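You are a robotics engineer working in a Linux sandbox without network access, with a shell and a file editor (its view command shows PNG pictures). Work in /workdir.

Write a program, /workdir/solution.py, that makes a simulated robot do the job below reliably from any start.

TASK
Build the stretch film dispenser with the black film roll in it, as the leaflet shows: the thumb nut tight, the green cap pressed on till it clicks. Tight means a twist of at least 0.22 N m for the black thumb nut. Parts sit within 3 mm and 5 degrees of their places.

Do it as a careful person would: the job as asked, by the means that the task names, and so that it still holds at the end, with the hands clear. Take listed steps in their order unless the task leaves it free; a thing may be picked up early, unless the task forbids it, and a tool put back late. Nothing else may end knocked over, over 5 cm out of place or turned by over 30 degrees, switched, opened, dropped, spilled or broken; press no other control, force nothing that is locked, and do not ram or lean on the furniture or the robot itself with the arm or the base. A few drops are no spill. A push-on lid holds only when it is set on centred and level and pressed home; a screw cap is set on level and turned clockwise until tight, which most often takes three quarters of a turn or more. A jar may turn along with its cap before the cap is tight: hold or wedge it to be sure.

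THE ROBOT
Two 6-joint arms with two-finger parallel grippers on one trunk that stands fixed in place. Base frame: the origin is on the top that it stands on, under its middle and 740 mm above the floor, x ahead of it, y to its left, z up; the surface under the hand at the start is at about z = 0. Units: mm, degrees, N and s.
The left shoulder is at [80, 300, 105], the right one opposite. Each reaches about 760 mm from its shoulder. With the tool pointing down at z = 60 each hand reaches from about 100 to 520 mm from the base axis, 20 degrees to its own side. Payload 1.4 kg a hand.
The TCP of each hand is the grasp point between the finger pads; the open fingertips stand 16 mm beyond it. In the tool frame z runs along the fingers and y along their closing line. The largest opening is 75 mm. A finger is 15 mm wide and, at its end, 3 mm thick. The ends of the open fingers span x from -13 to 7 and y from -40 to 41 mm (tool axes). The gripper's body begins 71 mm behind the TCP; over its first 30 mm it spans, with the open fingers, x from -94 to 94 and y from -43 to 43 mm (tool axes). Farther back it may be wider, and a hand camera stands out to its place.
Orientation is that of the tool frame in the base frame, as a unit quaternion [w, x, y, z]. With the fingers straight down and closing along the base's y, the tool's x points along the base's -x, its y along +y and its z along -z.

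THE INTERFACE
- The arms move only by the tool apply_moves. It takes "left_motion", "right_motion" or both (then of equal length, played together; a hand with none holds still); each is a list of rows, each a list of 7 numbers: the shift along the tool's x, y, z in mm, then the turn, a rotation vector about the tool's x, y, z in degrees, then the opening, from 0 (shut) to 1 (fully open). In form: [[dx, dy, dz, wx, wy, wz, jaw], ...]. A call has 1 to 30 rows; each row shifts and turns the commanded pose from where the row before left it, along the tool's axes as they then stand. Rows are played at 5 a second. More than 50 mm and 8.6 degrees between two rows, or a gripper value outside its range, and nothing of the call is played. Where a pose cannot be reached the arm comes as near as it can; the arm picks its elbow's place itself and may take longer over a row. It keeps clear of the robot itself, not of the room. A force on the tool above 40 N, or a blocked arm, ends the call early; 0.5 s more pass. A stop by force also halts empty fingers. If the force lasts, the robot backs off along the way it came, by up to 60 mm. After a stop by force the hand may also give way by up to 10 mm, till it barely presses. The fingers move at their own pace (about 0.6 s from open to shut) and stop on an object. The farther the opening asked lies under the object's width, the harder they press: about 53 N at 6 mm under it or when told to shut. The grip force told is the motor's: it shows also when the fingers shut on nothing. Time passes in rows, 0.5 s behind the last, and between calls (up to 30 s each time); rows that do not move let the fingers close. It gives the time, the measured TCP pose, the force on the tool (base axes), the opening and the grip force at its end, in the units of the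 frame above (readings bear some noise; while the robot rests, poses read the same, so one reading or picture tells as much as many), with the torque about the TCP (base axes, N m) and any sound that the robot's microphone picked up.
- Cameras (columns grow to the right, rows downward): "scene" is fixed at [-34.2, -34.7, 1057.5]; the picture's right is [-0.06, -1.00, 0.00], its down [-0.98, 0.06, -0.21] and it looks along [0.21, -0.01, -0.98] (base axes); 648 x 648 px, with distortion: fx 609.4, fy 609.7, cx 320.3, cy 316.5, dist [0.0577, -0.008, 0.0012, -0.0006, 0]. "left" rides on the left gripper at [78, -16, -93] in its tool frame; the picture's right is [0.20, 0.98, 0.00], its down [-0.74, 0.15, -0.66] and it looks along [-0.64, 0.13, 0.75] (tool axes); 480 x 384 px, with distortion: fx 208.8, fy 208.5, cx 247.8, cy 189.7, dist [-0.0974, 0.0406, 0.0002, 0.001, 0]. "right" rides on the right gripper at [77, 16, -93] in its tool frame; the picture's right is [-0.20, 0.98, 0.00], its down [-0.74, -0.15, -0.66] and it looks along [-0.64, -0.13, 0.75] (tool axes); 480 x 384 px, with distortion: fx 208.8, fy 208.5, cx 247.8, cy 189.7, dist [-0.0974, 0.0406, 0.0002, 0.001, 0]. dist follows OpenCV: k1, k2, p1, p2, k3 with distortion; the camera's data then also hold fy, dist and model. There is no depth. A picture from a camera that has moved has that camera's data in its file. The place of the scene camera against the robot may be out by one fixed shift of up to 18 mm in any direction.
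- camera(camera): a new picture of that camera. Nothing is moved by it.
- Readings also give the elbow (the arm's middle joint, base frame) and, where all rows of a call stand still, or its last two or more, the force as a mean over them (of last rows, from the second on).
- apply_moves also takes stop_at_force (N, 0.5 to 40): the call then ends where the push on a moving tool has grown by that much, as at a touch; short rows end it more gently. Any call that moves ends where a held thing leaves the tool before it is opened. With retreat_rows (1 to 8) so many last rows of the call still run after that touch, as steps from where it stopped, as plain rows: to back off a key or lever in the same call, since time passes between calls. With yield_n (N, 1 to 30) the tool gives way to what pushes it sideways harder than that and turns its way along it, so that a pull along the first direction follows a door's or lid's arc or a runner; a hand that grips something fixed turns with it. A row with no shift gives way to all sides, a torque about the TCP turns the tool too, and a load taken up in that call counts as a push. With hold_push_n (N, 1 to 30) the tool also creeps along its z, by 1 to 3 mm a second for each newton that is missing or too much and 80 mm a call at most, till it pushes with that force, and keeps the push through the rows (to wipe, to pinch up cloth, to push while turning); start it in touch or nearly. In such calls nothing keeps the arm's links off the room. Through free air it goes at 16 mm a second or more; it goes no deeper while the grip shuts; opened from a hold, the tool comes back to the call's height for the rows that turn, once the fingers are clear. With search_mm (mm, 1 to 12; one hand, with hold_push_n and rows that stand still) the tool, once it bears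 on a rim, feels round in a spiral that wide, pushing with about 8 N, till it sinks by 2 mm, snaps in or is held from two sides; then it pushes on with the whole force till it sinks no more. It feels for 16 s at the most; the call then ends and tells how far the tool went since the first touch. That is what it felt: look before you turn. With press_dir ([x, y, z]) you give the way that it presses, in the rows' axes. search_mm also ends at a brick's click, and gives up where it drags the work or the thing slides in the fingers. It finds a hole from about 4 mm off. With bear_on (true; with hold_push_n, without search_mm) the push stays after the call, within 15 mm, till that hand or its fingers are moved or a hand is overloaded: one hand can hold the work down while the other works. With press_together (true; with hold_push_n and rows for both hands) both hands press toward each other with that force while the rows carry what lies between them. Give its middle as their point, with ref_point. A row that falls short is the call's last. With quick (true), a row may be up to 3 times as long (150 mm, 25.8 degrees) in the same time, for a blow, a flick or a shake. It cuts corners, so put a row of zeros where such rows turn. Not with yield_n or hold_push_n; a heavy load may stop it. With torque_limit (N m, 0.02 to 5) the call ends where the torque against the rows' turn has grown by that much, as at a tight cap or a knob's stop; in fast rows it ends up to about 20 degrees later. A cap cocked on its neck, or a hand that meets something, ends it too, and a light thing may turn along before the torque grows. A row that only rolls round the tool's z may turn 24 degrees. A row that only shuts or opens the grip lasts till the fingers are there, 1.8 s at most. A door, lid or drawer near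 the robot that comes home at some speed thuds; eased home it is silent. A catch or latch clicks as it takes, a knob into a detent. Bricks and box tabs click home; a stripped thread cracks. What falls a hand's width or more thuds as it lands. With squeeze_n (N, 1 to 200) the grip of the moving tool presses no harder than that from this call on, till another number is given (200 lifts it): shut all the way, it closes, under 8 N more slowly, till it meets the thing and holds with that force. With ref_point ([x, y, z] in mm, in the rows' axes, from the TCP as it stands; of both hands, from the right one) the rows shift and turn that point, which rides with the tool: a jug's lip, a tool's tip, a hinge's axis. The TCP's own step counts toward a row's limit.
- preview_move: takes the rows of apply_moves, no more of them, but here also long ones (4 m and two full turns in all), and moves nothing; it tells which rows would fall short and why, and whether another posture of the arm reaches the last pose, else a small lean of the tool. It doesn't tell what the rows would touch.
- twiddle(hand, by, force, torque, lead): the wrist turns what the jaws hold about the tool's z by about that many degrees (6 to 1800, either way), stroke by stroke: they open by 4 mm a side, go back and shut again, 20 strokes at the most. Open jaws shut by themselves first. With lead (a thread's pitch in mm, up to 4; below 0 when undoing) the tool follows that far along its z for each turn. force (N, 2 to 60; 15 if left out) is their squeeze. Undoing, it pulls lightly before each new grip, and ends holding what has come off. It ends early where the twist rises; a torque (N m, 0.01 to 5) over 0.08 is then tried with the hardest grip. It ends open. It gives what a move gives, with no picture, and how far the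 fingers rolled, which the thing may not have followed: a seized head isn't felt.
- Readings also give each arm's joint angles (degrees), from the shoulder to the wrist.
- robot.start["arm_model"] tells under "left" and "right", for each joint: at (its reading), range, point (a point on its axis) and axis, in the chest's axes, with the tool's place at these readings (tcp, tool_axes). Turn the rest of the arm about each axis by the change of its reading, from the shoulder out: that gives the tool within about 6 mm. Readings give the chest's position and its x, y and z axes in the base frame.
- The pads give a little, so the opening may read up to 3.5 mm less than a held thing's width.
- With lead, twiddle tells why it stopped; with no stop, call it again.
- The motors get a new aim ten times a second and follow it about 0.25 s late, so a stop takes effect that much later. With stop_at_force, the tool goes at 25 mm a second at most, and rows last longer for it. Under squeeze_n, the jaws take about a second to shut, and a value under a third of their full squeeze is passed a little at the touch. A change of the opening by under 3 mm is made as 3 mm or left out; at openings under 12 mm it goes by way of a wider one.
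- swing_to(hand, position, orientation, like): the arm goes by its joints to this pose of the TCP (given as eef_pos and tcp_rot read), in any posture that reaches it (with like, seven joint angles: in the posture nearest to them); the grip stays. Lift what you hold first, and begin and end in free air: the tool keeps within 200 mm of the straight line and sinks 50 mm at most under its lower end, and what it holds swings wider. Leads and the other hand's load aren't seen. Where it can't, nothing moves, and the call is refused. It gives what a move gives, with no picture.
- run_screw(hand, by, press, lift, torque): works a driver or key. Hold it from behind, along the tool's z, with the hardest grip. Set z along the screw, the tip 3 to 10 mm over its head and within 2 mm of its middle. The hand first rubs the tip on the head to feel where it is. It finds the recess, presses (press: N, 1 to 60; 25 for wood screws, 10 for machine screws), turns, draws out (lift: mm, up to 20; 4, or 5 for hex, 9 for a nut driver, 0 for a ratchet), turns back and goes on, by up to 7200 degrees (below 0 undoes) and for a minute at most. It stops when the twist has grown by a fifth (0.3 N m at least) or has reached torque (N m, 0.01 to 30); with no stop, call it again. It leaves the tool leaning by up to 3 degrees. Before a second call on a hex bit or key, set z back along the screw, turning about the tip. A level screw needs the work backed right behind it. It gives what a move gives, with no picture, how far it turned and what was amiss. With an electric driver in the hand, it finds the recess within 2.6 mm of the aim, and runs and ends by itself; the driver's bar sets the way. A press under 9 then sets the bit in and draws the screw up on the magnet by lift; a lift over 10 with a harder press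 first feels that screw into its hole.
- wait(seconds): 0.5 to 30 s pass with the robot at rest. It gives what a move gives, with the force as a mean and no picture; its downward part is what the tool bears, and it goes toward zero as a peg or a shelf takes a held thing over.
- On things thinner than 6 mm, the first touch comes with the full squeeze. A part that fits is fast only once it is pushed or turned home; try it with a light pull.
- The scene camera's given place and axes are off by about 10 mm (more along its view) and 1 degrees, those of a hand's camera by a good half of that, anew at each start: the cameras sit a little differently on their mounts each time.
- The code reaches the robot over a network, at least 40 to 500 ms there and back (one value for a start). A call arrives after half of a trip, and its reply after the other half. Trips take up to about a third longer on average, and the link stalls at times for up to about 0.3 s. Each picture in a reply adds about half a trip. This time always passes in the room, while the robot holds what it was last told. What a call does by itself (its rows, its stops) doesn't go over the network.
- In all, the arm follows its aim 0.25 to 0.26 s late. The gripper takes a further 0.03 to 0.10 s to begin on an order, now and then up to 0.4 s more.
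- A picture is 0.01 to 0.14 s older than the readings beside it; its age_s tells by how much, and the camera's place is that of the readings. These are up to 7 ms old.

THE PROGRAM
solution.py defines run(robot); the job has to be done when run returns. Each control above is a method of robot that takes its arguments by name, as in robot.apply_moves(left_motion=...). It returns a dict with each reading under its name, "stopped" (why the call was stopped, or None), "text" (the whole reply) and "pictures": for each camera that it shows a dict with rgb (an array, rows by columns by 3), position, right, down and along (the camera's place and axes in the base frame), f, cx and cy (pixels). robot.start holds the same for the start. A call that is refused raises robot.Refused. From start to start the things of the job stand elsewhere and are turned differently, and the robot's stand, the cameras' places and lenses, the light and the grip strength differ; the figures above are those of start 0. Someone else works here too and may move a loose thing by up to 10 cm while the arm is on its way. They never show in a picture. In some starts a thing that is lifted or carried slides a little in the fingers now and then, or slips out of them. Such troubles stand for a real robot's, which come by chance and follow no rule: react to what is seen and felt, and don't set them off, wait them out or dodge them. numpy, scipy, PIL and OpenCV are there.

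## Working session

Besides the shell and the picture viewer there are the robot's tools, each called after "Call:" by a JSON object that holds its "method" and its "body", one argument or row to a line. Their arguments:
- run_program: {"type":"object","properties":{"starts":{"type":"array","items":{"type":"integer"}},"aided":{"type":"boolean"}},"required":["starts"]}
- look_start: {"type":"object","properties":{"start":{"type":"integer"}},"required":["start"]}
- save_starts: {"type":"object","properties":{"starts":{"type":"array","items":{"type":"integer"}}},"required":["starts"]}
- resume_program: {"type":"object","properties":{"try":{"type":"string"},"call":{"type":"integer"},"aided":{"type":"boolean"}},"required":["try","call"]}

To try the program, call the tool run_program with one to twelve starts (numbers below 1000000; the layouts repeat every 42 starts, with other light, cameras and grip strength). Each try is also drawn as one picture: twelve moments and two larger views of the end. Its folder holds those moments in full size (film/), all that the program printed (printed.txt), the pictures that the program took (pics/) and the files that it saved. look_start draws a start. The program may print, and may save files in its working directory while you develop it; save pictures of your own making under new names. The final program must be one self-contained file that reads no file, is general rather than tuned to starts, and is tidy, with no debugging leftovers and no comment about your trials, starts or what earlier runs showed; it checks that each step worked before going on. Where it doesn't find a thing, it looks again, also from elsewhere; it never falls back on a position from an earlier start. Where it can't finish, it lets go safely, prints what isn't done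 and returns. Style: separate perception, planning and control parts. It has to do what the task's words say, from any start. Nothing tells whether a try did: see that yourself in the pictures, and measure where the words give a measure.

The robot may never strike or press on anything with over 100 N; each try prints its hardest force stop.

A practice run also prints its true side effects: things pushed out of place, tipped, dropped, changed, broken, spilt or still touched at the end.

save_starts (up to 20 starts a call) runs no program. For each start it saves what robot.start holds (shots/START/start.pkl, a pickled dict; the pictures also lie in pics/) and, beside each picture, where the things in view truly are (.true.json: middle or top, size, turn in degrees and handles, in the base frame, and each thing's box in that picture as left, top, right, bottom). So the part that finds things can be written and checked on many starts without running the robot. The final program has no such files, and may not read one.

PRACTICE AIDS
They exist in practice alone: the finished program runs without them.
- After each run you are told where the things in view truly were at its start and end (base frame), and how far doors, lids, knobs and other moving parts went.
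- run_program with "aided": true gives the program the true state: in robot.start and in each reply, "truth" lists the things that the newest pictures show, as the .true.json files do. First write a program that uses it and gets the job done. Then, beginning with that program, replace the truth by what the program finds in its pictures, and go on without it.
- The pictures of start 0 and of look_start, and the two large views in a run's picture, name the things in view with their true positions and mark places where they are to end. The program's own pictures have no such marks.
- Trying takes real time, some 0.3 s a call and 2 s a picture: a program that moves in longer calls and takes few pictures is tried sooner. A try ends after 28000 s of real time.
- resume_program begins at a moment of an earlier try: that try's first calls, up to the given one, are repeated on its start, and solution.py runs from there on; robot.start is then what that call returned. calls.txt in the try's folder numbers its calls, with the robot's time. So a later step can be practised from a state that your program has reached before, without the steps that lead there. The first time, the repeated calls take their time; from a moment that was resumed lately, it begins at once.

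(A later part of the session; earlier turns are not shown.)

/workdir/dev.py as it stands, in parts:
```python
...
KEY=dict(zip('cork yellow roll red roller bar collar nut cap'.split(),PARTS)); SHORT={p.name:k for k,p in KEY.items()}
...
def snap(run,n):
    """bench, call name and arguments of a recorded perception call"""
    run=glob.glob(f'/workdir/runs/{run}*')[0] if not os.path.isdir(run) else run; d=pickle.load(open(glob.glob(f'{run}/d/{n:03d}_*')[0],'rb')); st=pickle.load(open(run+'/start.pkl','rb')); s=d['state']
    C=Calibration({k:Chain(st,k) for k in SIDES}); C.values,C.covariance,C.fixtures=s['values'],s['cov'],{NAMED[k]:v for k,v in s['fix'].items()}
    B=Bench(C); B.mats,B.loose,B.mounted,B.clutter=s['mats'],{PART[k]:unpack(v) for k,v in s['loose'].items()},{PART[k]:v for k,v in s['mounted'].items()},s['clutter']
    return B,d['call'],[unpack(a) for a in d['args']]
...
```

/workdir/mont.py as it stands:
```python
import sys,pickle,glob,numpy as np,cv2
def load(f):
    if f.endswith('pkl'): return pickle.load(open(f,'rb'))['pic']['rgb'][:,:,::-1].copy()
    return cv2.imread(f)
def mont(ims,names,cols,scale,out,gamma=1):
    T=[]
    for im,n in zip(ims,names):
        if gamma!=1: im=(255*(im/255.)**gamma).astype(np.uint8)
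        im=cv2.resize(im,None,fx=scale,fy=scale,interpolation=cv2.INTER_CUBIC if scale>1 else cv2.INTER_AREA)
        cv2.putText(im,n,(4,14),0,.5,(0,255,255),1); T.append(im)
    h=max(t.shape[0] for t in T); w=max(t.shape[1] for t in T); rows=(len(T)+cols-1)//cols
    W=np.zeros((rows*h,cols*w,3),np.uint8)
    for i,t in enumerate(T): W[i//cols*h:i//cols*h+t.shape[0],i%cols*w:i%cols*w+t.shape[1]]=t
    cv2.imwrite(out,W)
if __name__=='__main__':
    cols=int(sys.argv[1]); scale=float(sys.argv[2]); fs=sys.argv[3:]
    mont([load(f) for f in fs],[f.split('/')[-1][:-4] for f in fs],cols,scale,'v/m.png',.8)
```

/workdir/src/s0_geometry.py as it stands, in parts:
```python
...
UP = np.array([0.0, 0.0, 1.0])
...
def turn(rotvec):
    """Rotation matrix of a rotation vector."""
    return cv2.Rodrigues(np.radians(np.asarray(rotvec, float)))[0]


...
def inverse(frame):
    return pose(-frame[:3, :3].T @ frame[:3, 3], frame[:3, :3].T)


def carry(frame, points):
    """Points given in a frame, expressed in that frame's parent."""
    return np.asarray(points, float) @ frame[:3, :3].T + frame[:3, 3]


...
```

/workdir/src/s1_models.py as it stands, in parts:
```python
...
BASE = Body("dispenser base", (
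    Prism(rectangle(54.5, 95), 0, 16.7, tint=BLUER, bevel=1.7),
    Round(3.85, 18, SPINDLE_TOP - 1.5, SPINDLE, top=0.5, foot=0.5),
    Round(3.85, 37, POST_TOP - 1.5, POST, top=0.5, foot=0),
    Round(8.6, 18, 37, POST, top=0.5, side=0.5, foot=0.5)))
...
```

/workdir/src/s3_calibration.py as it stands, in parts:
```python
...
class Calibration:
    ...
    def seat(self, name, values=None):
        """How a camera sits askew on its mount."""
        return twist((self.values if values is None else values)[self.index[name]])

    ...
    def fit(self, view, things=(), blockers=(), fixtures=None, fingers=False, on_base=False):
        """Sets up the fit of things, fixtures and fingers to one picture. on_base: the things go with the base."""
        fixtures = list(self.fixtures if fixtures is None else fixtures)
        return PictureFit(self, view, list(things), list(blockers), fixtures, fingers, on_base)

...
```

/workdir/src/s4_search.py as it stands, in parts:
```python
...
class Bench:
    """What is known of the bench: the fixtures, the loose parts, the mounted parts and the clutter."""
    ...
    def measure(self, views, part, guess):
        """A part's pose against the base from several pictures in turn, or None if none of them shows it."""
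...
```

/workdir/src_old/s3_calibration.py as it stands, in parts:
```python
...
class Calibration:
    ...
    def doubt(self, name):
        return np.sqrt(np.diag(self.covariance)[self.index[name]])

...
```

View /workdir/v/m2.png

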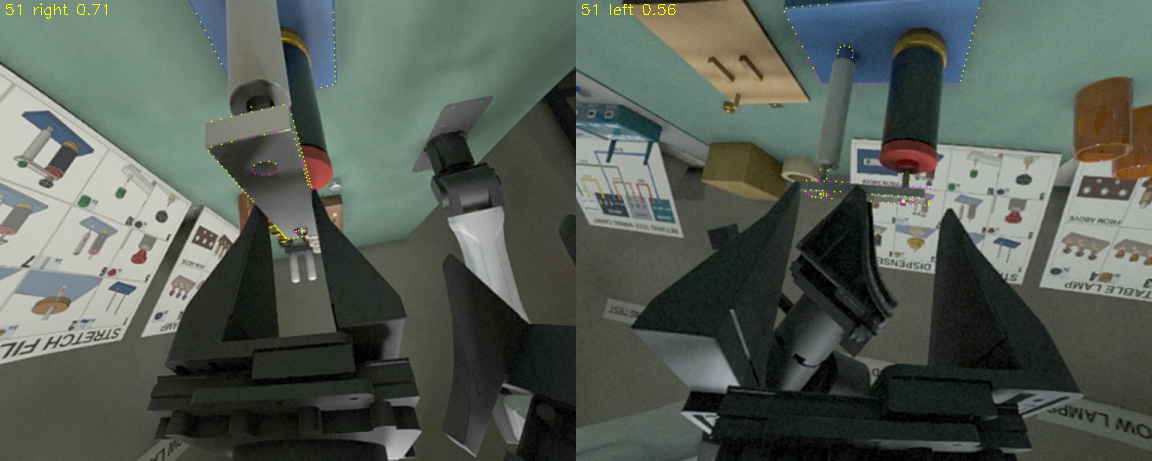

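View /workdir/v/m.png

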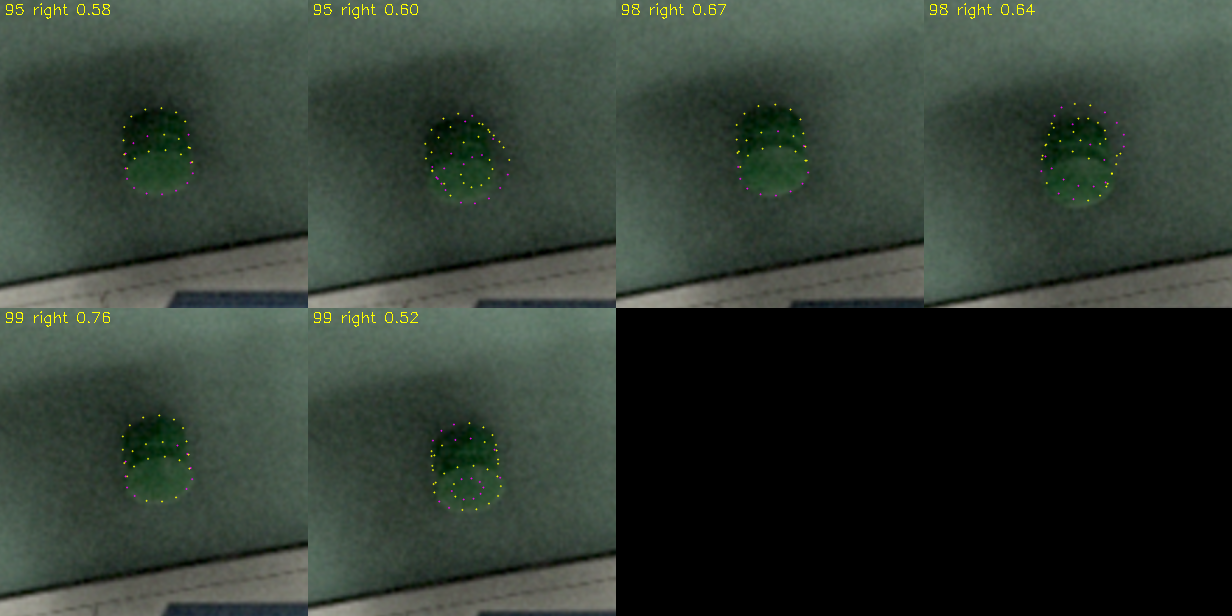

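```bash
cd /workdir && export OMP_NUM_THREADS=1 OPENBLAS_NUM_THREADS=1; ./lg 046_start46 138 200 | cut -c1-170 | head -16;  ./lg 046_start81 150 205 | cut -c1-170 | head -14; cat c6.py; python3 - <<'E'
from dev import *
B,call,a=snap('046_start77',75); print(B.calibration.values[:24].reshape(2,12), B.calibration.chains['right'].foot)
E
```

```text
 138 195 #20 examine roll moved [-0. -0.3 0.6] lean 0 sup 0.78 rel [175.1 240.1] truth [175. 233.] z0.0 tilt0 0.2s
 142 199 reach_for at [-0.2 -0.4 85.3] 2s
 146 206 >> ['left_motion'] ['heard: thud', 'stopped in row 9 (left hand): the held thing left the tool; the commanded pose is now the measured one']
 146 206 take SETBACK stopped in row 9 (left hand): the held thing left the tool; the commanded pose is now the measured one
 182 271 #21 find_fixtures True [313.7 15.2] -0 5.4s
 182 271 #22 find_parts roll[495. 258.]63 roller[399. -249.]67 red[498. -222.]77 nut[192. 27.]77 cap[501. -6.]80 bar[336. -195.]68 collar[417. -24.]53 6.5s
 182 271 recover 12s
 183 271 plan_fetch roll left cost 0.5 tilt 38 head 15 gap 74 0s
 186 289 #23 examine roll moved [10.9 3.3 -0.7] lean 0 sup 0.87 rel [192.3 246.1] truth [190. 243.] z0.0 tilt0 0.2s
 187 289 plan_fetch roll left cost 0.5 tilt 38 head 30 gap 74 0s
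 189 292 #24 examine roll moved [-0.7 1. -0.1] lean 0 sup 0.85 rel [191.6 247.1] truth [190. 243.] z0.0 tilt0 0.2s
 193 296 #25 examine roll moved [-0. -0.1 0.9] lean 0 sup 0.70 rel [191.6 246.9] truth [190. 243.] z0.0 tilt0 0.1s
 196 299 reach_for at [0.5 -0.4 85.] 1s
 153 210 reach_for at [0.7 -0.2 83.5] 2s
 157 216 >> ['right_motion'] ['stopped in row 6 (right hand): the held thing left the tool; the commanded pose is now the measured one']
 157 216 take SETBACK stopped in row 6 (right hand): the held thing left the tool; the commanded pose is now the measured one
 195 286 #21 find_fixtures True [302.1 12.9] -1 5.2s
 195 286 #22 find_parts roll[132. 183.]53 roller[381. -249.]75 red[129. -99.]92 nut[492. -255.]73 cap[444. -156.]81 bar[324. -201.]74 collar[417. -78.]56 6.5s
 195 286 recover 12s
 196 286 plan_fetch roll right cost 0.7 tilt 45 head 75 gap 74 1s
 200 308 #23 examine roll moved [2.2 10.2 -0.9] lean 0 sup 0.94 rel [-167.9 180.4] truth [-170. 179.] z0.0 tilt0 0.3s
 201 308 plan_fetch roll right cost 0.7 tilt 45 head 75 gap 74 0s
 203 309 #24 examine roll moved [0.2 0.2 -0.3] lean 0 sup 0.93 rel [-167.6 180.7] truth [-170. 179.] z0.0 tilt0 0.3s
from dev import *
from multiprocessing import Pool
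# error of the held part's measured place against the base, replayed with the present code
def go(x):
    run,n=x; B,call,(views,part,g)=snap(run,n); T=views[-1].truth; t,b=T[part.name],T[BASE.name]
    if len(views)<2 or t['tilt']>8 or min(v.stance[s].gap for v in views[:1] for s in SIDES)>part.width+5 or t['foot_top_z'][0]<100 and part.body is not ROLL: return None
    r=B.measure(views,part,g)
    if r is None: return run,n,SHORT[part.name],None,0
    R=turn((b['yaw']+90)*UP); e=carry(inverse(B.base),r.middle)-R.T@(np.array(t['centre'])-(*b['centre'][:2],0)); return run,n,SHORT[part.name],e,r.support
if __name__=='__main__':
    X=[]
    for r in [os.path.dirname(f) for p in sys.argv[2:] for f in sorted(glob.glob(f'runs/{p}*/log.txt'))]:
        for l in open(r+'/log.txt'):
            w=l.split()
            if len(w)>4 and w[3]=='measure' and (sys.argv[1]=='all' or w[4] in sys.argv[1]): X.append((r,int(w[2][1:])))
    last=None
    for s in filter(None,Pool(2).imap(go,X)):
        if (s[0],s[2])!=last: print(f'\n{s[0][5:]} {s[2]}',end=': '); last=s[0],s[2]
        print(f'#{s[1]}','NONE' if s[3] is None else '(%.1f %.1f %.1f)'%tuple(s[3]),end=' ')
[[ 0.36  0.21  0.43  0.84  2.42  1.66 -0.14  0.5   0.25  1.76 -0.51  3.36]
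 [-0.69 -0.51 -1.48  2.14  0.02  0.82  0.49  0.99 -0.52 -0.52 -0.38 -1.57]] [  60.2 -300.     0. ]
```

```bash
cd /workdir && export OMP_NUM_THREADS=1 OPENBLAS_NUM_THREADS=1; cat > c10.py <<'E'
from dev import *
from multiprocessing import Pool
# errors of gauges and seat checks replayed with the present code: c10.py parts runs...
of=Bench.fitted; REC=[]
def fitted(s,*a,**k):
    S=of(s,*a,**k); REC.append((carry(inverse(s.base),S.thing.middle),S.thing.support,S.fit.result.count[0],(inverse(s.base)@S.thing.frame)[:3,2])); return S
Bench.fitted=fitted
def go(x):
    run,n=x; B,call,(views,part,g)=snap(run,n); T=views[-1].truth
    if part.name not in T or BASE.name not in T: return None
    t,b=T[part.name],T[BASE.name]; R=turn((b['yaw']+90)*UP); true=R.T@(np.array(t['centre'])-(*b['centre'][:2],0))
    kind='seat' if abs(np.abs(g.doubt[:3,0]).max()-.6)<.01 else 'held'
    if np.linalg.norm(true[:2]-part.seat[:2])>30: return None
    if kind=='seat' and len(views)==1 and n%4: return None
    REC.clear(); r=B.measure(views,part,g)
    return dict(run=run[5:],n=n,part=SHORT[part.name],kind=kind,err=None if r is None else carry(inverse(B.base),r.middle)-true,sup=0 if r is None else r.support,off=None if r is None else carry(inverse(B.base),r.position)-part.seat,views=[(m-true,s,c) for m,s,c,a in REC],tilt=t['tilt'],lean=0 if r is None else r.lean)
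def report(R,limit=2.6):
    for kind in ('held','seat'):
      for k in KEY:
        S=[r for r in R if r['part']==k and r['kind']==kind]
        if not S: continue
        ok=[r for r in S if r['err'] is not None]; E=np.array([r['err'] for r in ok]); O=np.array([r['views'][0][0] for r in ok if r['views'][0][1]>.42] or [np.zeros(3)]); h=np.hypot(*E[:,:2].T)
        print(f"{kind} {k:6s} n{len(S):3d} none{len(S)-len(ok)} mean{E.mean(0).round(1)} sd{E.std(0).round(1)} h95 {np.percentile(h,95):.1f} | own mean{O.mean(0).round(1)} sd{O.std(0).round(1)} | sup5 {np.percentile([r['sup'] for r in ok],5):.2f} leanerr {np.std([r['lean']-r['tilt'] for r in ok]):.1f}",' '.join(f"{r['run'][:3]}/{r['run'][9:]}#{r['n']}:{np.hypot(*r['err'][:2]):.1f}" for r in sorted(ok,key=lambda r:-np.hypot(*r['err'][:2]))[:4] if np.hypot(*r['err'][:2])>limit))
if __name__=='__main__':
    X=[]
    for r in [os.path.dirname(f) for p in sys.argv[2:] for f in sorted(glob.glob(f'runs/{p}*/log.txt'))]:
        for l in open(r+'/log.txt'):
            w=l.split()
            if len(w)>4 and w[3]=='measure' and (sys.argv[1]=='all' or w[4] in sys.argv[1].split(',')): X.append((r,int(w[2][1:])))
    R=list(filter(None,Pool(2).map(go,X,8))); pickle.dump(R,open('v/c10.pkl','wb')); report(R)
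E
time python3 c10.py all 041 046; cp v/c10.pkl v/c10_base.pkl
```

```text
Still running in the background as job /tmp/bash_jobs.1000/6df05e361504 (pid 8114).
```

```bash
cd /workdir; ls; cat /tmp/bash_jobs.1000/6df05e361504/stdout | tail -40; cat /tmp/bash_jobs.1000/6df05e361504/rc; wc -l src/*; ps aux | grep python | head
```

```text
__pycache__
a1.py
a2.py
a3.py
a4.py
a5.py
a6.py
a7.py
a8.py
bound.pkl
build.py
bundle.py
c1.py
c10.py
c2.py
c3.py
c4.py
c5.py
c6.py
c7.py
c8.py
c9.py
cal0.pkl
cal_a.pkl
cal_b.pkl
cal_boot.pkl
cal_c.pkl
cal_d.pkl
cal_e.pkl
cal_f.pkl
colours.pkl
d1.py
d2.py
d3.py
d4.py
d5.py
d6.py
dbg.py
dev.py
dims.py
e1.py
ed.py
hooks.py
keep
lg
lib.py
mont.py
pics
runs
shots
sm
solution.py
src
src_old
st2.py
start0
stats.py
t.py
t1.py
t2.py
t3.py
t4.py
t5.py
t6.py
t7.py
t8.py
t9.py
u1.py
u2.py
u3.py
v
vis.py
w1.py
w2.py
w3.py
w4.py
w5.py
xp.py
      0 src/__pycache__
    192 src/s0_geometry.py
    383 src/s1_models.py
    217 src/s2_vision.py
    250 src/s3_calibration.py
    305 src/s4_search.py
    285 src/s5_planning.py
    129 src/s6_control.py
    444 src/s7_job.py
   2205 total
agent     8266  0.0  0.0   4320  2612 ?        S    17:41   0:00 grep pythoncat: /tmp/bash_jobs.1000/6df05e361504/rc: No such file or directory
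wc: src/__pycache__: Is a directory
```

```bash
cd /workdir; cat src/s0* src/s1*
```

```text
"""Builds the stretch film dispenser with two arms.

Parts: geometry, knowledge (sizes of the kit and the hand), perception, planning, control, the job.
Poses are 4 x 4 matrices in the base frame; lengths are in mm and angles in degrees.
"""
from collections import namedtuple
from contextlib import suppress
from copy import copy
from dataclasses import dataclass, field, replace
from functools import cached_property, lru_cache
from itertools import product

import cv2
import numpy as np
from scipy import ndimage
from scipy.linalg import block_diag
from scipy.spatial import cKDTree
from scipy.spatial.distance import cdist
from scipy.spatial.transform import Rotation

# ======================================================================================
# Geometry
# ======================================================================================

UP = np.array([0.0, 0.0, 1.0])


def unit(v):
    v = np.asarray(v, float)
    return v / (np.linalg.norm(v, axis=-1, keepdims=True) + 1e-12)


def turn(rotvec):
    """Rotation matrix of a rotation vector."""
    return cv2.Rodrigues(np.radians(np.asarray(rotvec, float)))[0]


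def rotvec(rotation):
    return Rotation.from_matrix(rotation).as_rotvec(degrees=True)


def pose(position=(0, 0, 0), rotation=None):
    result = np.eye(4)
    result[:3, 3] = position
    if rotation is not None:
        result[:3, :3] = rotation
    return result


def twist(v):
    """Pose of a shift v[:3] and a rotation vector v[3:]."""
    return pose(v[:3], turn(v[3:]))


def untwist(frame):
    return np.r_[frame[:3, 3], rotvec(frame[:3, :3])]


def inverse(frame):
    return pose(-frame[:3, :3].T @ frame[:3, 3], frame[:3, :3].T)


def carry(frame, points):
    """Points given in a frame, expressed in that frame's parent."""
    return np.asarray(points, float) @ frame[:3, :3].T + frame[:3, 3]


def shifted(frame, shift):
    return pose(shift) @ frame


def raised(frame, rise):
    return shifted(frame, rise * UP)


def turned_about(frame, point, rotation):
    """The frame after a rotation vector is applied about a point, both in the base frame."""
    matrix = turn(rotation)
    return pose(point - matrix @ point, matrix) @ frame


def between(start, goal, share):
    rotation = turn(share * rotvec(goal[:3, :3] @ start[:3, :3].T)) @ start[:3, :3]
    return pose(start[:3, 3] + share * (goal[:3, 3] - start[:3, 3]), rotation)


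def leaning(heading, tilt):
    """Tool axes with a level closing line and the fingers leaning from straight down toward a heading."""
    return turn([0, 0, heading]) @ turn([0, -tilt, 0]) @ np.diag([-1.0, 1.0, -1.0])


def bearing(v):
    return float(np.degrees(np.arctan2(v[1], v[0])))


def angle_between(a, b):
    return float(np.degrees(np.arccos(np.clip(unit(a) @ unit(b), -1, 1))))


def wrapped(angle, period=360.0):
    return (angle + period / 2) % period - period / 2


def rotation_onto(a, b):
    """Shortest rotation vector that takes direction a onto direction b."""
    return unit(np.cross(a, b)) * angle_between(a, b)


def beads(*knots):
    """Spheres (x, y, z, radius) strung along a line through such spheres."""
    strings = []
    for a, b in zip(np.array(knots, float), np.array(knots[1:], float)):
        strings.append(np.linspace(a, b, int(np.ceil(np.linalg.norm(b[:3] - a[:3]) / max(5, (a[3] + b[3]) / 2))) + 1))
    return np.concatenate(strings)


def carried_beads(frame, spheres):
    return np.c_[carry(frame, spheres[:, :3]), spheres[:, 3:]]


class Chain:
    """Kinematics of one arm: a swing, three parallel pitch joints, and two wrist joints whose axes meet."""

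    JOINTS = [0, 1, 3, 4, 5, 6]
    LEAST_BEND = 20.0

    def __init__(self, start, side):
        model = start["arm_model"][side]
        chest = np.array(start["chest position"], float)
        self.rest = np.array(model["at"], float)[self.JOINTS]
        self.limits = np.array(model["range"], float)[self.JOINTS]
        self.points = np.array(model["point"], float)[self.JOINTS] + chest
        self.axes = unit(np.array(model["axis"], float)[self.JOINTS])
        self.points[4] += self.axes[4] * ((self.points[5] - self.points[4]) @ self.axes[4])
        self.tool = pose(chest + model["tcp"], Rotation.from_matrix(np.array(model["tool_axes"]).T).as_matrix())
        self.wrist = carry(inverse(self.tool), self.points[4])
        self.foot = self.points[0] * (1, 1, 0)
        plane = (self.points - self.foot) @ turn([0, 0, bearing(self.points[4] - self.foot)])
        self.shoulder = plane[1, [0, 2]]
        self.lengths = np.linalg.norm(np.diff(plane[1:5, [0, 2]], axis=0), axis=1)
        self.signs = np.sign([self.axes[0, 2], 1, 1, 1, self.axes[4, 0], -self.axes[5, 2]])
        self.zero = self.rest - self.signs * self.bends(self.tool)

    def forward(self, joints):
        """The tool's pose, and a point and the axis of every joint."""
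        rotation, shift, points, axes = np.eye(3), np.zeros(3), [], []
        for point, axis, change in zip(self.points, self.axes, joints - self.rest):
            points.append(rotation @ point + shift)
            axes.append(rotation @ axis)
            rotation = rotation @ turn(axis * change)
            shift = points[-1] - rotation @ point
        return pose(shift, rotation) @ self.tool, np.array(points), np.array(axes)

    def bends(self, goal):
        """The angles between the links for a tool pose, with the elbow up."""
        wrist = carry(goal, self.wrist) - self.foot
        swing = bearing(wrist)
        local = turn([0, 0, -swing]) @ goal[:3, :3]
        hand = np.arctan2(local[0, 2], local[2, 2]) % (2 * np.pi)
        upper, fore, drop = self.lengths
        reach = (np.hypot(*wrist[:2]), wrist[2]) - self.shoulder - drop * np.array([np.sin(hand), np.cos(hand)])
        elbow = np.arccos(np.clip((reach @ reach - upper ** 2 - fore ** 2) / (2 * upper * fore), -1, 1))
        lift = np.arctan2(*reach) - np.arctan2(fore * np.sin(elbow), upper + fore * np.cos(elbow))
        across = np.array([-np.cos(hand), 0, np.sin(hand)]) @ local
        return np.r_[swing, np.degrees([lift, elbow, hand - lift - elbow, np.arcsin(local[1, 2]),
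                                        np.arctan2(across[1], -across[0])])]

    def solve(self, goal):
        return wrapped(self.zero + self.signs * self.bends(goal))

    def room(self, joints):
        """How far the joint that is nearest to an end of its range, or the elbow to being straight, is from it."""
        elbow = joints[2] - self.zero[2] - self.LEAST_BEND
        return float(min((joints - self.limits[:, 0]).min(), (self.limits[:, 1] - joints).min(), elbow))

    def radial(self, point):
        """The heading from the arm's foot toward a point."""
        return bearing(np.asarray(point)[:2] - self.foot[:2])

    def eased(self, frame, room=6.0):
        """The pose, drawn in as far as the elbow needs it and leaned outward as far as the wrist needs it."""
        outward, across, _ = turn(self.radial(frame[:3, 3]) * UP).T
        for _ in range(24):
            joints = self.solve(frame)
            excess = joints[3] - self.limits[3, 1] + room
            if excess > 0.2:
                frame = turned_about(frame, frame[:3, 3], -min(excess, 15) * across)
            elif joints[2] - self.zero[2] < self.LEAST_BEND + 2 * room:
                frame = shifted(frame, -8 * outward)
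            else:
                break
        return frame
from s0_geometry import *  # BUILD: drop

# ======================================================================================
# Knowledge: the shapes of the kit and of the hand
# ======================================================================================

# Samples on the edges of a body: place, direction, a direction toward the body's inside, the way in
# which the colour changes on going inside (zeros: any way), and how much each sample counts.
Edges = namedtuple("Edges", "points along inward tint weight")

ANY = (0.0, 0.0, 0.0)
DARKER = (-0.58, -0.58, -0.58)
REDDER = (1.0, 0.0, 0.0)
BLUER = (0.0, 0.0, 1.0)


def edges_of(points, along, inward, tint=ANY, weight=1.0):
    points = np.asarray(points, float)
    spread = [np.broadcast_to(np.asarray(v, float), points.shape) for v in (along, inward, tint)]
    return Edges(points, *spread, np.broadcast_to(np.asarray(weight, float), len(points)))


def joined(groups):
    return Edges(*(np.concatenate(column) for column in zip(*groups)))


def line_edges(a, b, step, inward, tint=ANY, weight=1.0):
    a, b = np.asarray(a, float), np.asarray(b, float)
    count = max(1, round(np.linalg.norm(b - a) / step))
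    return edges_of(a + np.outer((np.arange(count) + 0.5) / count, b - a), unit(b - a), inward, tint, weight)


@dataclass(frozen=True)
class Round:
    """An upright cylinder. top, side and foot weigh its upper rim, its outline and its lower rim."""

    radius: float
    low: float
    high: float
    centre: tuple = (0.0, 0.0)
    top: float = 1.0
    side: float = 1.0
    foot: float = 1.0
    tint: tuple = ANY

    def hull(self):
        rim = np.add(polygon(self.radius, 16), self.centre)
        return np.concatenate([np.c_[rim, np.full(len(rim), height)] for height in (self.low, self.high)])

    def distance(self, points):
        radial = np.hypot(points[..., 0] - self.centre[0], points[..., 1] - self.centre[1]) - self.radius
        return upright_distance(radial, points[..., 2], self.low, self.high)

    def span(self, eye, rays, grow):
        """Where the lines eye + s * rays enter and leave the solid, grown by some mm."""
        return common_span([ball_span(eye[:2] - self.centre, rays[:, :2], self.radius + grow),
                            slab_span(eye[2], rays[:, 2], self.low - grow, self.high + grow)])

    def edges(self, eye, step):
        offset = eye[:2] - self.centre
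        facing = np.arctan2(offset[1], offset[0])
        graze = np.arccos(min(self.radius / (np.linalg.norm(offset) + 1e-9), 1.0))
        count = int(np.clip(2 * np.pi * self.radius / step, 10, 48))
        angles = facing + 2 * np.pi * (np.arange(count) + 0.5) / count
        out = np.c_[np.cos(angles), np.sin(angles), np.zeros(count)]
        rim = self.radius * out + (*self.centre, 0)
        along = np.cross(UP, out)
        walled = (np.cos(angles - facing) > np.cos(graze)) & (self.high > self.low)
        groups = [edges_of(rim + height * UP, along, -out, np.outer(~(walled & faced), self.tint), weight)
                  for height, faced, weight in ((self.high, eye[2] > self.high, self.top),
                                                (self.low, eye[2] < self.low, self.foot))]
        for angle in (facing - graze, facing + graze):
            out = np.array([np.cos(angle), np.sin(angle), 0.0])
            foot = self.radius * out + (*self.centre, 0)
            groups.append(line_edges(foot + self.low * UP, foot + self.high * UP, step, -out, self.tint, self.side))
        return joined(groups)


class Dome(Round):
    """The top of a ball, on a level circle about the axis."""

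    def ball(self):
        rise = self.high - self.low
        radius = (self.radius ** 2 + rise ** 2) / (2 * rise)
        return (self.high - radius) * UP, radius

    def hull(self):
        return np.concatenate([np.c_[polygon(radius, 16), np.full(16, height)]
                               for radius, height in ((self.radius, self.low), (self.radius / 3, self.high))])

    def span(self, eye, rays, grow):
        centre, radius = self.ball()
        return common_span([ball_span(eye - centre, rays, radius + grow),
                            slab_span(eye[2], rays[:, 2], self.low - grow, self.high + grow)])

    def edges(self, eye, step):
        centre, radius = self.ball()
        sight, near = unit(eye - centre), radius / np.linalg.norm(eye - centre)
        across = unit(np.cross(sight, UP))
        out = np.array(polygon(1, int(2 * np.pi * radius / step) + 1)) @ [across, np.cross(sight, across)]
        points = centre + radius * (near * sight + np.sqrt(max(1 - near ** 2, 0)) * out)
        return edges_of(points, np.cross(sight, out), -out, self.tint, self.side * (points[:, 2] > self.low))


@dataclass(frozen=True)
class Prism:
    """An upright prism over a convex outline, whose corners run counterclockwise. Weights as for Round."""

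    outline: tuple
    low: float
    high: float
    top: float = 1.0
    side: float = 0.0
    foot: float = 0.0
    tint: tuple = ANY
    bevel: float = 0.0

    @cached_property
    def corners(self):
        return np.c_[self.outline, np.zeros(len(self.outline))]

    @cached_property
    def walls(self):
        """The outward normals of the walls, each of which starts at a corner, and their distances from the axis."""
        normals = np.cross(unit(np.roll(self.corners, -1, axis=0) - self.corners), UP)
        return normals, (normals * self.corners).sum(1)

    def hull(self):
        return np.concatenate([self.corners + self.low * UP, self.corners + self.high * UP])

    def distance(self, points):
        normals, offsets = self.walls
        return upright_distance((points @ normals.T - offsets).max(-1), points[..., 2], self.low, self.high)

    def span(self, eye, rays, grow):
        grow -= self.bevel
        spans = [slab_span(eye @ normal, rays @ normal, -1e6, offset + grow) for normal, offset in zip(*self.walls)]
        return common_span(spans + [slab_span(eye[2], rays[:, 2], self.low - grow, self.high + grow)])

    def edges(self, eye, step):
        normals, offsets = self.walls
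        behind, above, groups = offsets - normals @ eye, eye[2] - self.high, []
        for k, (a, b, inward) in enumerate(zip(self.corners, np.roll(self.corners, -1, axis=0), -normals)):
            facing = unit(behind[k] * UP - above * inward if behind[k] > 0 < above else UP - inward)
            upper = self.high * UP + self.bevel * (inward - UP + facing)
            for shift, weight in ((upper, self.top), (self.low * UP, self.foot)):
                groups.append(line_edges(a + shift, b + shift, step, inward, self.tint, weight))
            if behind[k] * behind[k - 1] < 0:
                groups.append(line_edges(a + self.low * UP, a + self.high * UP, step, -unit(a), self.tint, self.side))
        return joined(groups)


def rectangle(x, y):
    return (x, y), (-x, y), (-x, -y), (x, -y)


def polygon(radius, count):
    return tuple((radius * np.cos(angle), radius * np.sin(angle)) for angle in 2 * np.pi * np.arange(count) / count)


def upright_distance(aside, height, low, high):
    """Signed distance from an upright solid, for points that lie so far outside its walls at these heights."""
    axial = np.maximum(low - height, height - high)
    return np.hypot(np.maximum(aside, 0), np.maximum(axial, 0)) + np.minimum(np.maximum(aside, axial), 0)


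def slab_span(start, slope, low, high):
    slope = np.where(np.abs(slope) < 1e-9, 1e-9, slope)
    first, second = (low - start) / slope, (high - start) / slope
    return np.minimum(first, second), np.maximum(first, second)


def ball_span(start, slopes, radius):
    a, b = (slopes ** 2).sum(1) + 1e-12, slopes @ start
    half = np.sqrt(np.maximum(b * b - a * (start @ start - radius ** 2), 0))
    return (-b - half) / a, (half - b) / a


def common_span(spans):
    return np.max([enter for enter, _ in spans], axis=0), np.min([leave for _, leave in spans], axis=0)


@dataclass(frozen=True)
class Body:
    """A rigid thing: solids, and marks (flat rims, such as the mouths of holes) that only show."""

    name: str
    solids: tuple
    marks: tuple = ()

    @property
    def height(self):
        return max(solid.high for solid in self.solids)

    @cached_property
    def hull(self):
        return np.concatenate([solid.hull() for solid in self.solids])

    @cached_property
    def leans(self):
        """The leans of the axis at which a round body can rest on the ground."""
        profile = np.float32(np.c_[np.hypot(*self.hull[:, :2].T), self.hull[:, 2]].round(1))
        outward, upward = np.diff(cv2.convexHull(np.r_[profile, profile * np.float32((-1, 1))])[:, 0], axis=0).T
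        leans = np.degrees(np.arctan2(np.abs(upward), outward))[np.hypot(outward, upward) > 6.5]
        return np.unique(np.r_[0, 180, leans.round()])

    def distance(self, points):
        return np.min([solid.distance(points) for solid in self.solids], axis=0)

    def hides(self, eye, points, grow):
        """Which points lie behind this body as seen from the eye, all in the body's frame."""
        hidden = np.zeros(len(points), bool)
        for solid in self.solids:
            enter, leave = solid.span(eye, points - eye, grow)
            hidden |= (enter < leave) & (enter < 1) & (leave > 0)
        return hidden

    def marks_facing(self, eye):
        """The marks on the faces that are turned to the eye."""
        return [mark for mark in self.marks if not self.hides(eye, mark.hull().mean(0, keepdims=True), -3).any()]

    def edges(self, eye, step):
        found = joined([item.edges(eye, step) for item in self.solids + self.marks])
        keep = (found.weight > 0) & ~self.hides(eye, found.points, -0.15)
        return Edges(*(column[keep] for column in found))


def mouth(radius, height, centre=(0.0, 0.0), tint=DARKER, weight=1.0):
    return Round(radius, height, height, centre, top=weight, side=0, foot=0, tint=tint)


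# The base's own y runs from the post to the spindle.
SPINDLE, POST = (0.0, 43.0), (0.0, -43.0)
SPINDLE_TOP, POST_TOP = 196.0, 180.0
BASE = Body("dispenser base", (
    Prism(rectangle(54.5, 95), 0, 16.7, tint=BLUER, bevel=1.7),
    Round(3.85, 18, SPINDLE_TOP - 1.5, SPINDLE, top=0.5, foot=0.5),
    Round(3.85, 37, POST_TOP - 1.5, POST, top=0.5, foot=0),
    Round(8.6, 18, 37, POST, top=0.5, side=0.5, foot=0.5)))
BOARD = Body("wooden board", (Prism(rectangle(85.3, 75.3), 0, 7.1, tint=REDDER),))
BASE_TOP, BOARD_TOP = 18.0, 8.0


class Fingers:
    """The two fingers at one opening, in the tool's frame."""

    OUTER = np.array([(6.45, 3.23, 14), (6.45, 7.5, -10), (6.55, 18.9, -38), (6.7, 22.1, -46)])
    INNER = np.array([(-7.4, 0.25, 14), (-16.7, 0.26, 4), (-28.8, 1.0, -10), (-56.5, 2.9, -40)])
    TIP = np.array([(6.9, 0.7, 16), (6.9, 1.7, 16)])
    HULLS = (np.array([(6.5, 0, 16), (6.5, 3, 16), (-5.5, 0, 16), (-5.5, 3, 16), (6.5, 0, -10), (6.5, 7.5, -10),
                       (-29, 1, -10), (-29, 7.5, -10)]),
             np.array([(6.5, 0, -10), (6.5, 7.5, -10), (-29, 1, -10), (-29, 7.5, -10), (6.5, 1, -64), (6.5, 33, -64),
                       (-78, 3, -64), (-78, 24, -64)]))

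    def __init__(self, gap):
        self.gap = gap

    def placed(self, points, side):
        return (points + (0, self.gap / 2, 0)) * (1, side, 1)

    def hides(self, eye, points, grow):
        return np.zeros(len(points), bool)

    def edges(self, eye, step):
        groups = []
        for side in (1, -1):
            outlines = [(self.OUTER, (0, -side, 0)), (self.TIP, (0, 0, -1))]
            if self.gap / 2 - side * eye[1] > 15:
                outlines.append((self.INNER, (0, side, 0)))
            for outline, inward in outlines:
                corners = self.placed(outline, side)
                groups += [line_edges(a, b, step, inward, DARKER) for a, b in zip(corners, corners[1:])]
        return joined(groups)

    def hulls(self):
        slides = np.array([(x, y, z) for x in (6, -94) for y in (-72, 72) for z in (-63, -110)], float)
        return [self.placed(hull, side) for hull in self.HULLS for side in (1, -1)] + [slides]


@lru_cache(maxsize=None)
def hand_beads(side, gap):
    """Spheres in the tool's frame that fill the fingers, and others that fill the rest of the hand."""
    near = np.array([(5, 1.5, 14.5, 1.5), (3, 3.7, -10, 3.7), (-3, 10, -38, 9.5), (-8, 17, -60, 15)])
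    far = np.array([(-4, 1.5, 14.5, 1.5), (-25, 4, -10, 3.7), (-50, 10, -40, 8), (-70, 14, -58, 11)])
    finger = np.concatenate([beads(*near), beads(*far), beads(*(near + far) / 2)]) + (0, gap / 2, 0, 0)
    half, aside = max(gap / 2 + 25, 36), 15 if side == "right" else -15
    slides = [beads((x, -half, -71, 12), (x, half, -71, 12)) for x in (-6, -32, -58, -84)]
    motor = beads((-44, 0, -100, 33), (-44, 0, -166, 36))
    camera = beads((-16, 0, -122, 14), (70, aside, -115, 14), (87, aside, -103, 24))
    return np.concatenate([finger, finger * (1, -1, 1, 1)]), np.concatenate(slides + [motor, camera])


def link_beads(chain, joints):
    """Spheres in the base frame that fill an arm from its foot to its elbow, and others from there to its hand."""
    _, (_, shoulder, elbow, wrist, hand, _), axes = chain.forward(joints)
    motor = hand - 55 * axes[4]
    return (beads((*chain.foot + 25 * UP, 48), (*shoulder, 46), (*elbow, 46)),
            beads((*elbow, 52), (*wrist, 42), (*motor, 38), (*hand, 38)))


def foot_beads(chain):
    """Spheres that fill an arm's foot and the room that the robot keeps free over its plate."""
    plate = beads((-20, -65, 0, 42), (15, -65, 0, 42), (15, 65, 0, 42), (-20, 65, 0, 42))
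    return np.concatenate([plate, beads((0, 0, 25, 48), (0, 0, 110, 48))]) + (*chain.foot, 0)


MAST = beads((0, 0, 0, 52), (0, 0, 50, 36), (0, 0, 130, 34), (-90, 0, 480, 30), (-200, 0, 900, 30))

GREENER = (-0.7, 0.15, -0.7)
HOLE = 4.5
CORK = Body("cork brake disc", (Round(27, 0, 10, foot=0.5),), (mouth(HOLE, 10),))
YELLOW = Body("yellow core plug", (Round(29, 0, 9, foot=0.5), Round(18, 9, 21, top=0, foot=0.5),
                                   Round(16, 21, 28, side=0, foot=0)), (mouth(HOLE, 28), mouth(HOLE, 0)))
ROLL = Body("black film roll", (Round(28, 2.5, 102.5, foot=0.5), Round(22.3, 0, 105, side=0, foot=0)),
            (mouth(19, 105), mouth(28, 102.5, weight=0)))
RED = Body("red core plug", (Round(29, 19, 28), Round(18, 7, 19, top=0, foot=0),
                             Round(16, 0, 7, top=0, side=0, foot=0.5), Round(11, 28, 36, foot=0.5)),
           (mouth(HOLE, 36), mouth(HOLE, 0)))
ROLLER = Body("white guide roller", (Round(13, 0, 123, foot=0.5),))
BAR = Body("bridge bar", (Prism(rectangle(62, 14), 0, 10, foot=0.5),), (mouth(5, 10, (43, 0)), mouth(5, 10, (-43, 0))))
COLLAR = Body("brass collar", (Round(10.7, 0, 11.7, foot=0.5),), (mouth(4.9, 11.7),))
NUT = Body("black thumb nut", (Prism(polygon(19.6, 8), 7, 19.7, side=1, foot=1), Round(9.8, 0, 7, top=0, foot=0.5)),
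           (mouth(4, 19.7), mouth(4, 0)))
CAP = Body("green end cap", (Round(9, 0, 14, tint=GREENER), Dome(9, 14, 17, tint=GREENER)),
           (mouth(4.3, 0), mouth(9, 9, tint=ANY, weight=0.5)))

# A colour is a set of windows, each with a range for the logarithms of red to green, of blue to green
# and of the brightness, all taken relative to the mat's.
MAT = (((-0.08, 0.08), (-0.08, 0.08), (-0.85, 0.5)),)
BLUE = (((-0.6, 0.15), (0.26, 0.9), (-1.6, 0.8)),)
TAN = (((0.33, 0.65), (-0.4, -0.08), (-0.6, 0.8)),)
LEMON = (((0.28, 0.62), (-3.0, -0.42), (-0.5, 0.9)),)
BLACK = (((-0.25, 0.4), (-0.3, 0.4), (-4.0, -0.85)),)
SCARLET = (((0.62, 3.0), (-0.16, 0.25), (-3.0, 0.5)),)
WHITE = (((0.14, 0.36), (-0.07, 0.25), (-0.6, 1.6)),)
BRASS = (((0.15, 0.62), (-1.6, -0.32), (-1.5, 1.2)),)
CHARCOAL = BLACK + (((0.1, 0.32), (0.05, 0.27), (-1.0, -0.2)),)
GREEN = (((-1.5, -0.17), (-1.0, -0.11), (-1.4, 0.9)),)


@dataclass(frozen=True)
class Part:
    """One part of the kit.

    seat: where its foot comes to rest on the base. entries: the heights at which it has to go over something.
    width, hold: how wide it is between the fingers, and how high up they take it.
    tilt: the best lean of the hand from its axis. drop: how far it may slide down by itself.
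    reversible: both of its ends are alike. oblong: it has to point along the base's y.
    """

    body: Body
    colour: tuple
    seat: tuple
    entries: tuple
    width: float
    hold: float
    tilt: float
    drop: float
    reversible: bool = False
    oblong: bool = False

    @property
    def name(self):
        return self.body.name

    @property
    def angular(self):
        return isinstance(self.body.solids[0], Prism)


PARTS = (
    Part(CORK, TAN, (*SPINDLE, 18), (SPINDLE_TOP,), width=54, hold=5, tilt=34, drop=165, reversible=True),
    Part(YELLOW, LEMON, (*SPINDLE, 28), (SPINDLE_TOP,), width=58, hold=5, tilt=30, drop=155),
    Part(ROLL, BLACK, (*SPINDLE, 38), (SPINDLE_TOP, 56), width=56, hold=85, tilt=38, drop=8, reversible=True),
    Part(RED, SCARLET, (*SPINDLE, 125), (SPINDLE_TOP,), width=58, hold=24, tilt=32, drop=20),
    Part(ROLLER, WHITE, (*POST, 38), (POST_TOP,), width=26, hold=72, tilt=35, drop=60, reversible=True),
    Part(BAR, WHITE, (0, 0, 161), (SPINDLE_TOP, POST_TOP), width=28, hold=6, tilt=32, drop=8, reversible=True,
         oblong=True),
    Part(COLLAR, BRASS, (*SPINDLE, 171), (SPINDLE_TOP,), width=22, hold=6, tilt=30, drop=12, reversible=True),
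    Part(NUT, CHARCOAL, (*SPINDLE, 190), (SPINDLE_TOP,), width=40, hold=13, tilt=28, drop=2),
    Part(CAP, GREEN, (*POST, 173), (POST_TOP,), width=18, hold=9, tilt=25, drop=3),
)
NUT_HOME = 183.0
```

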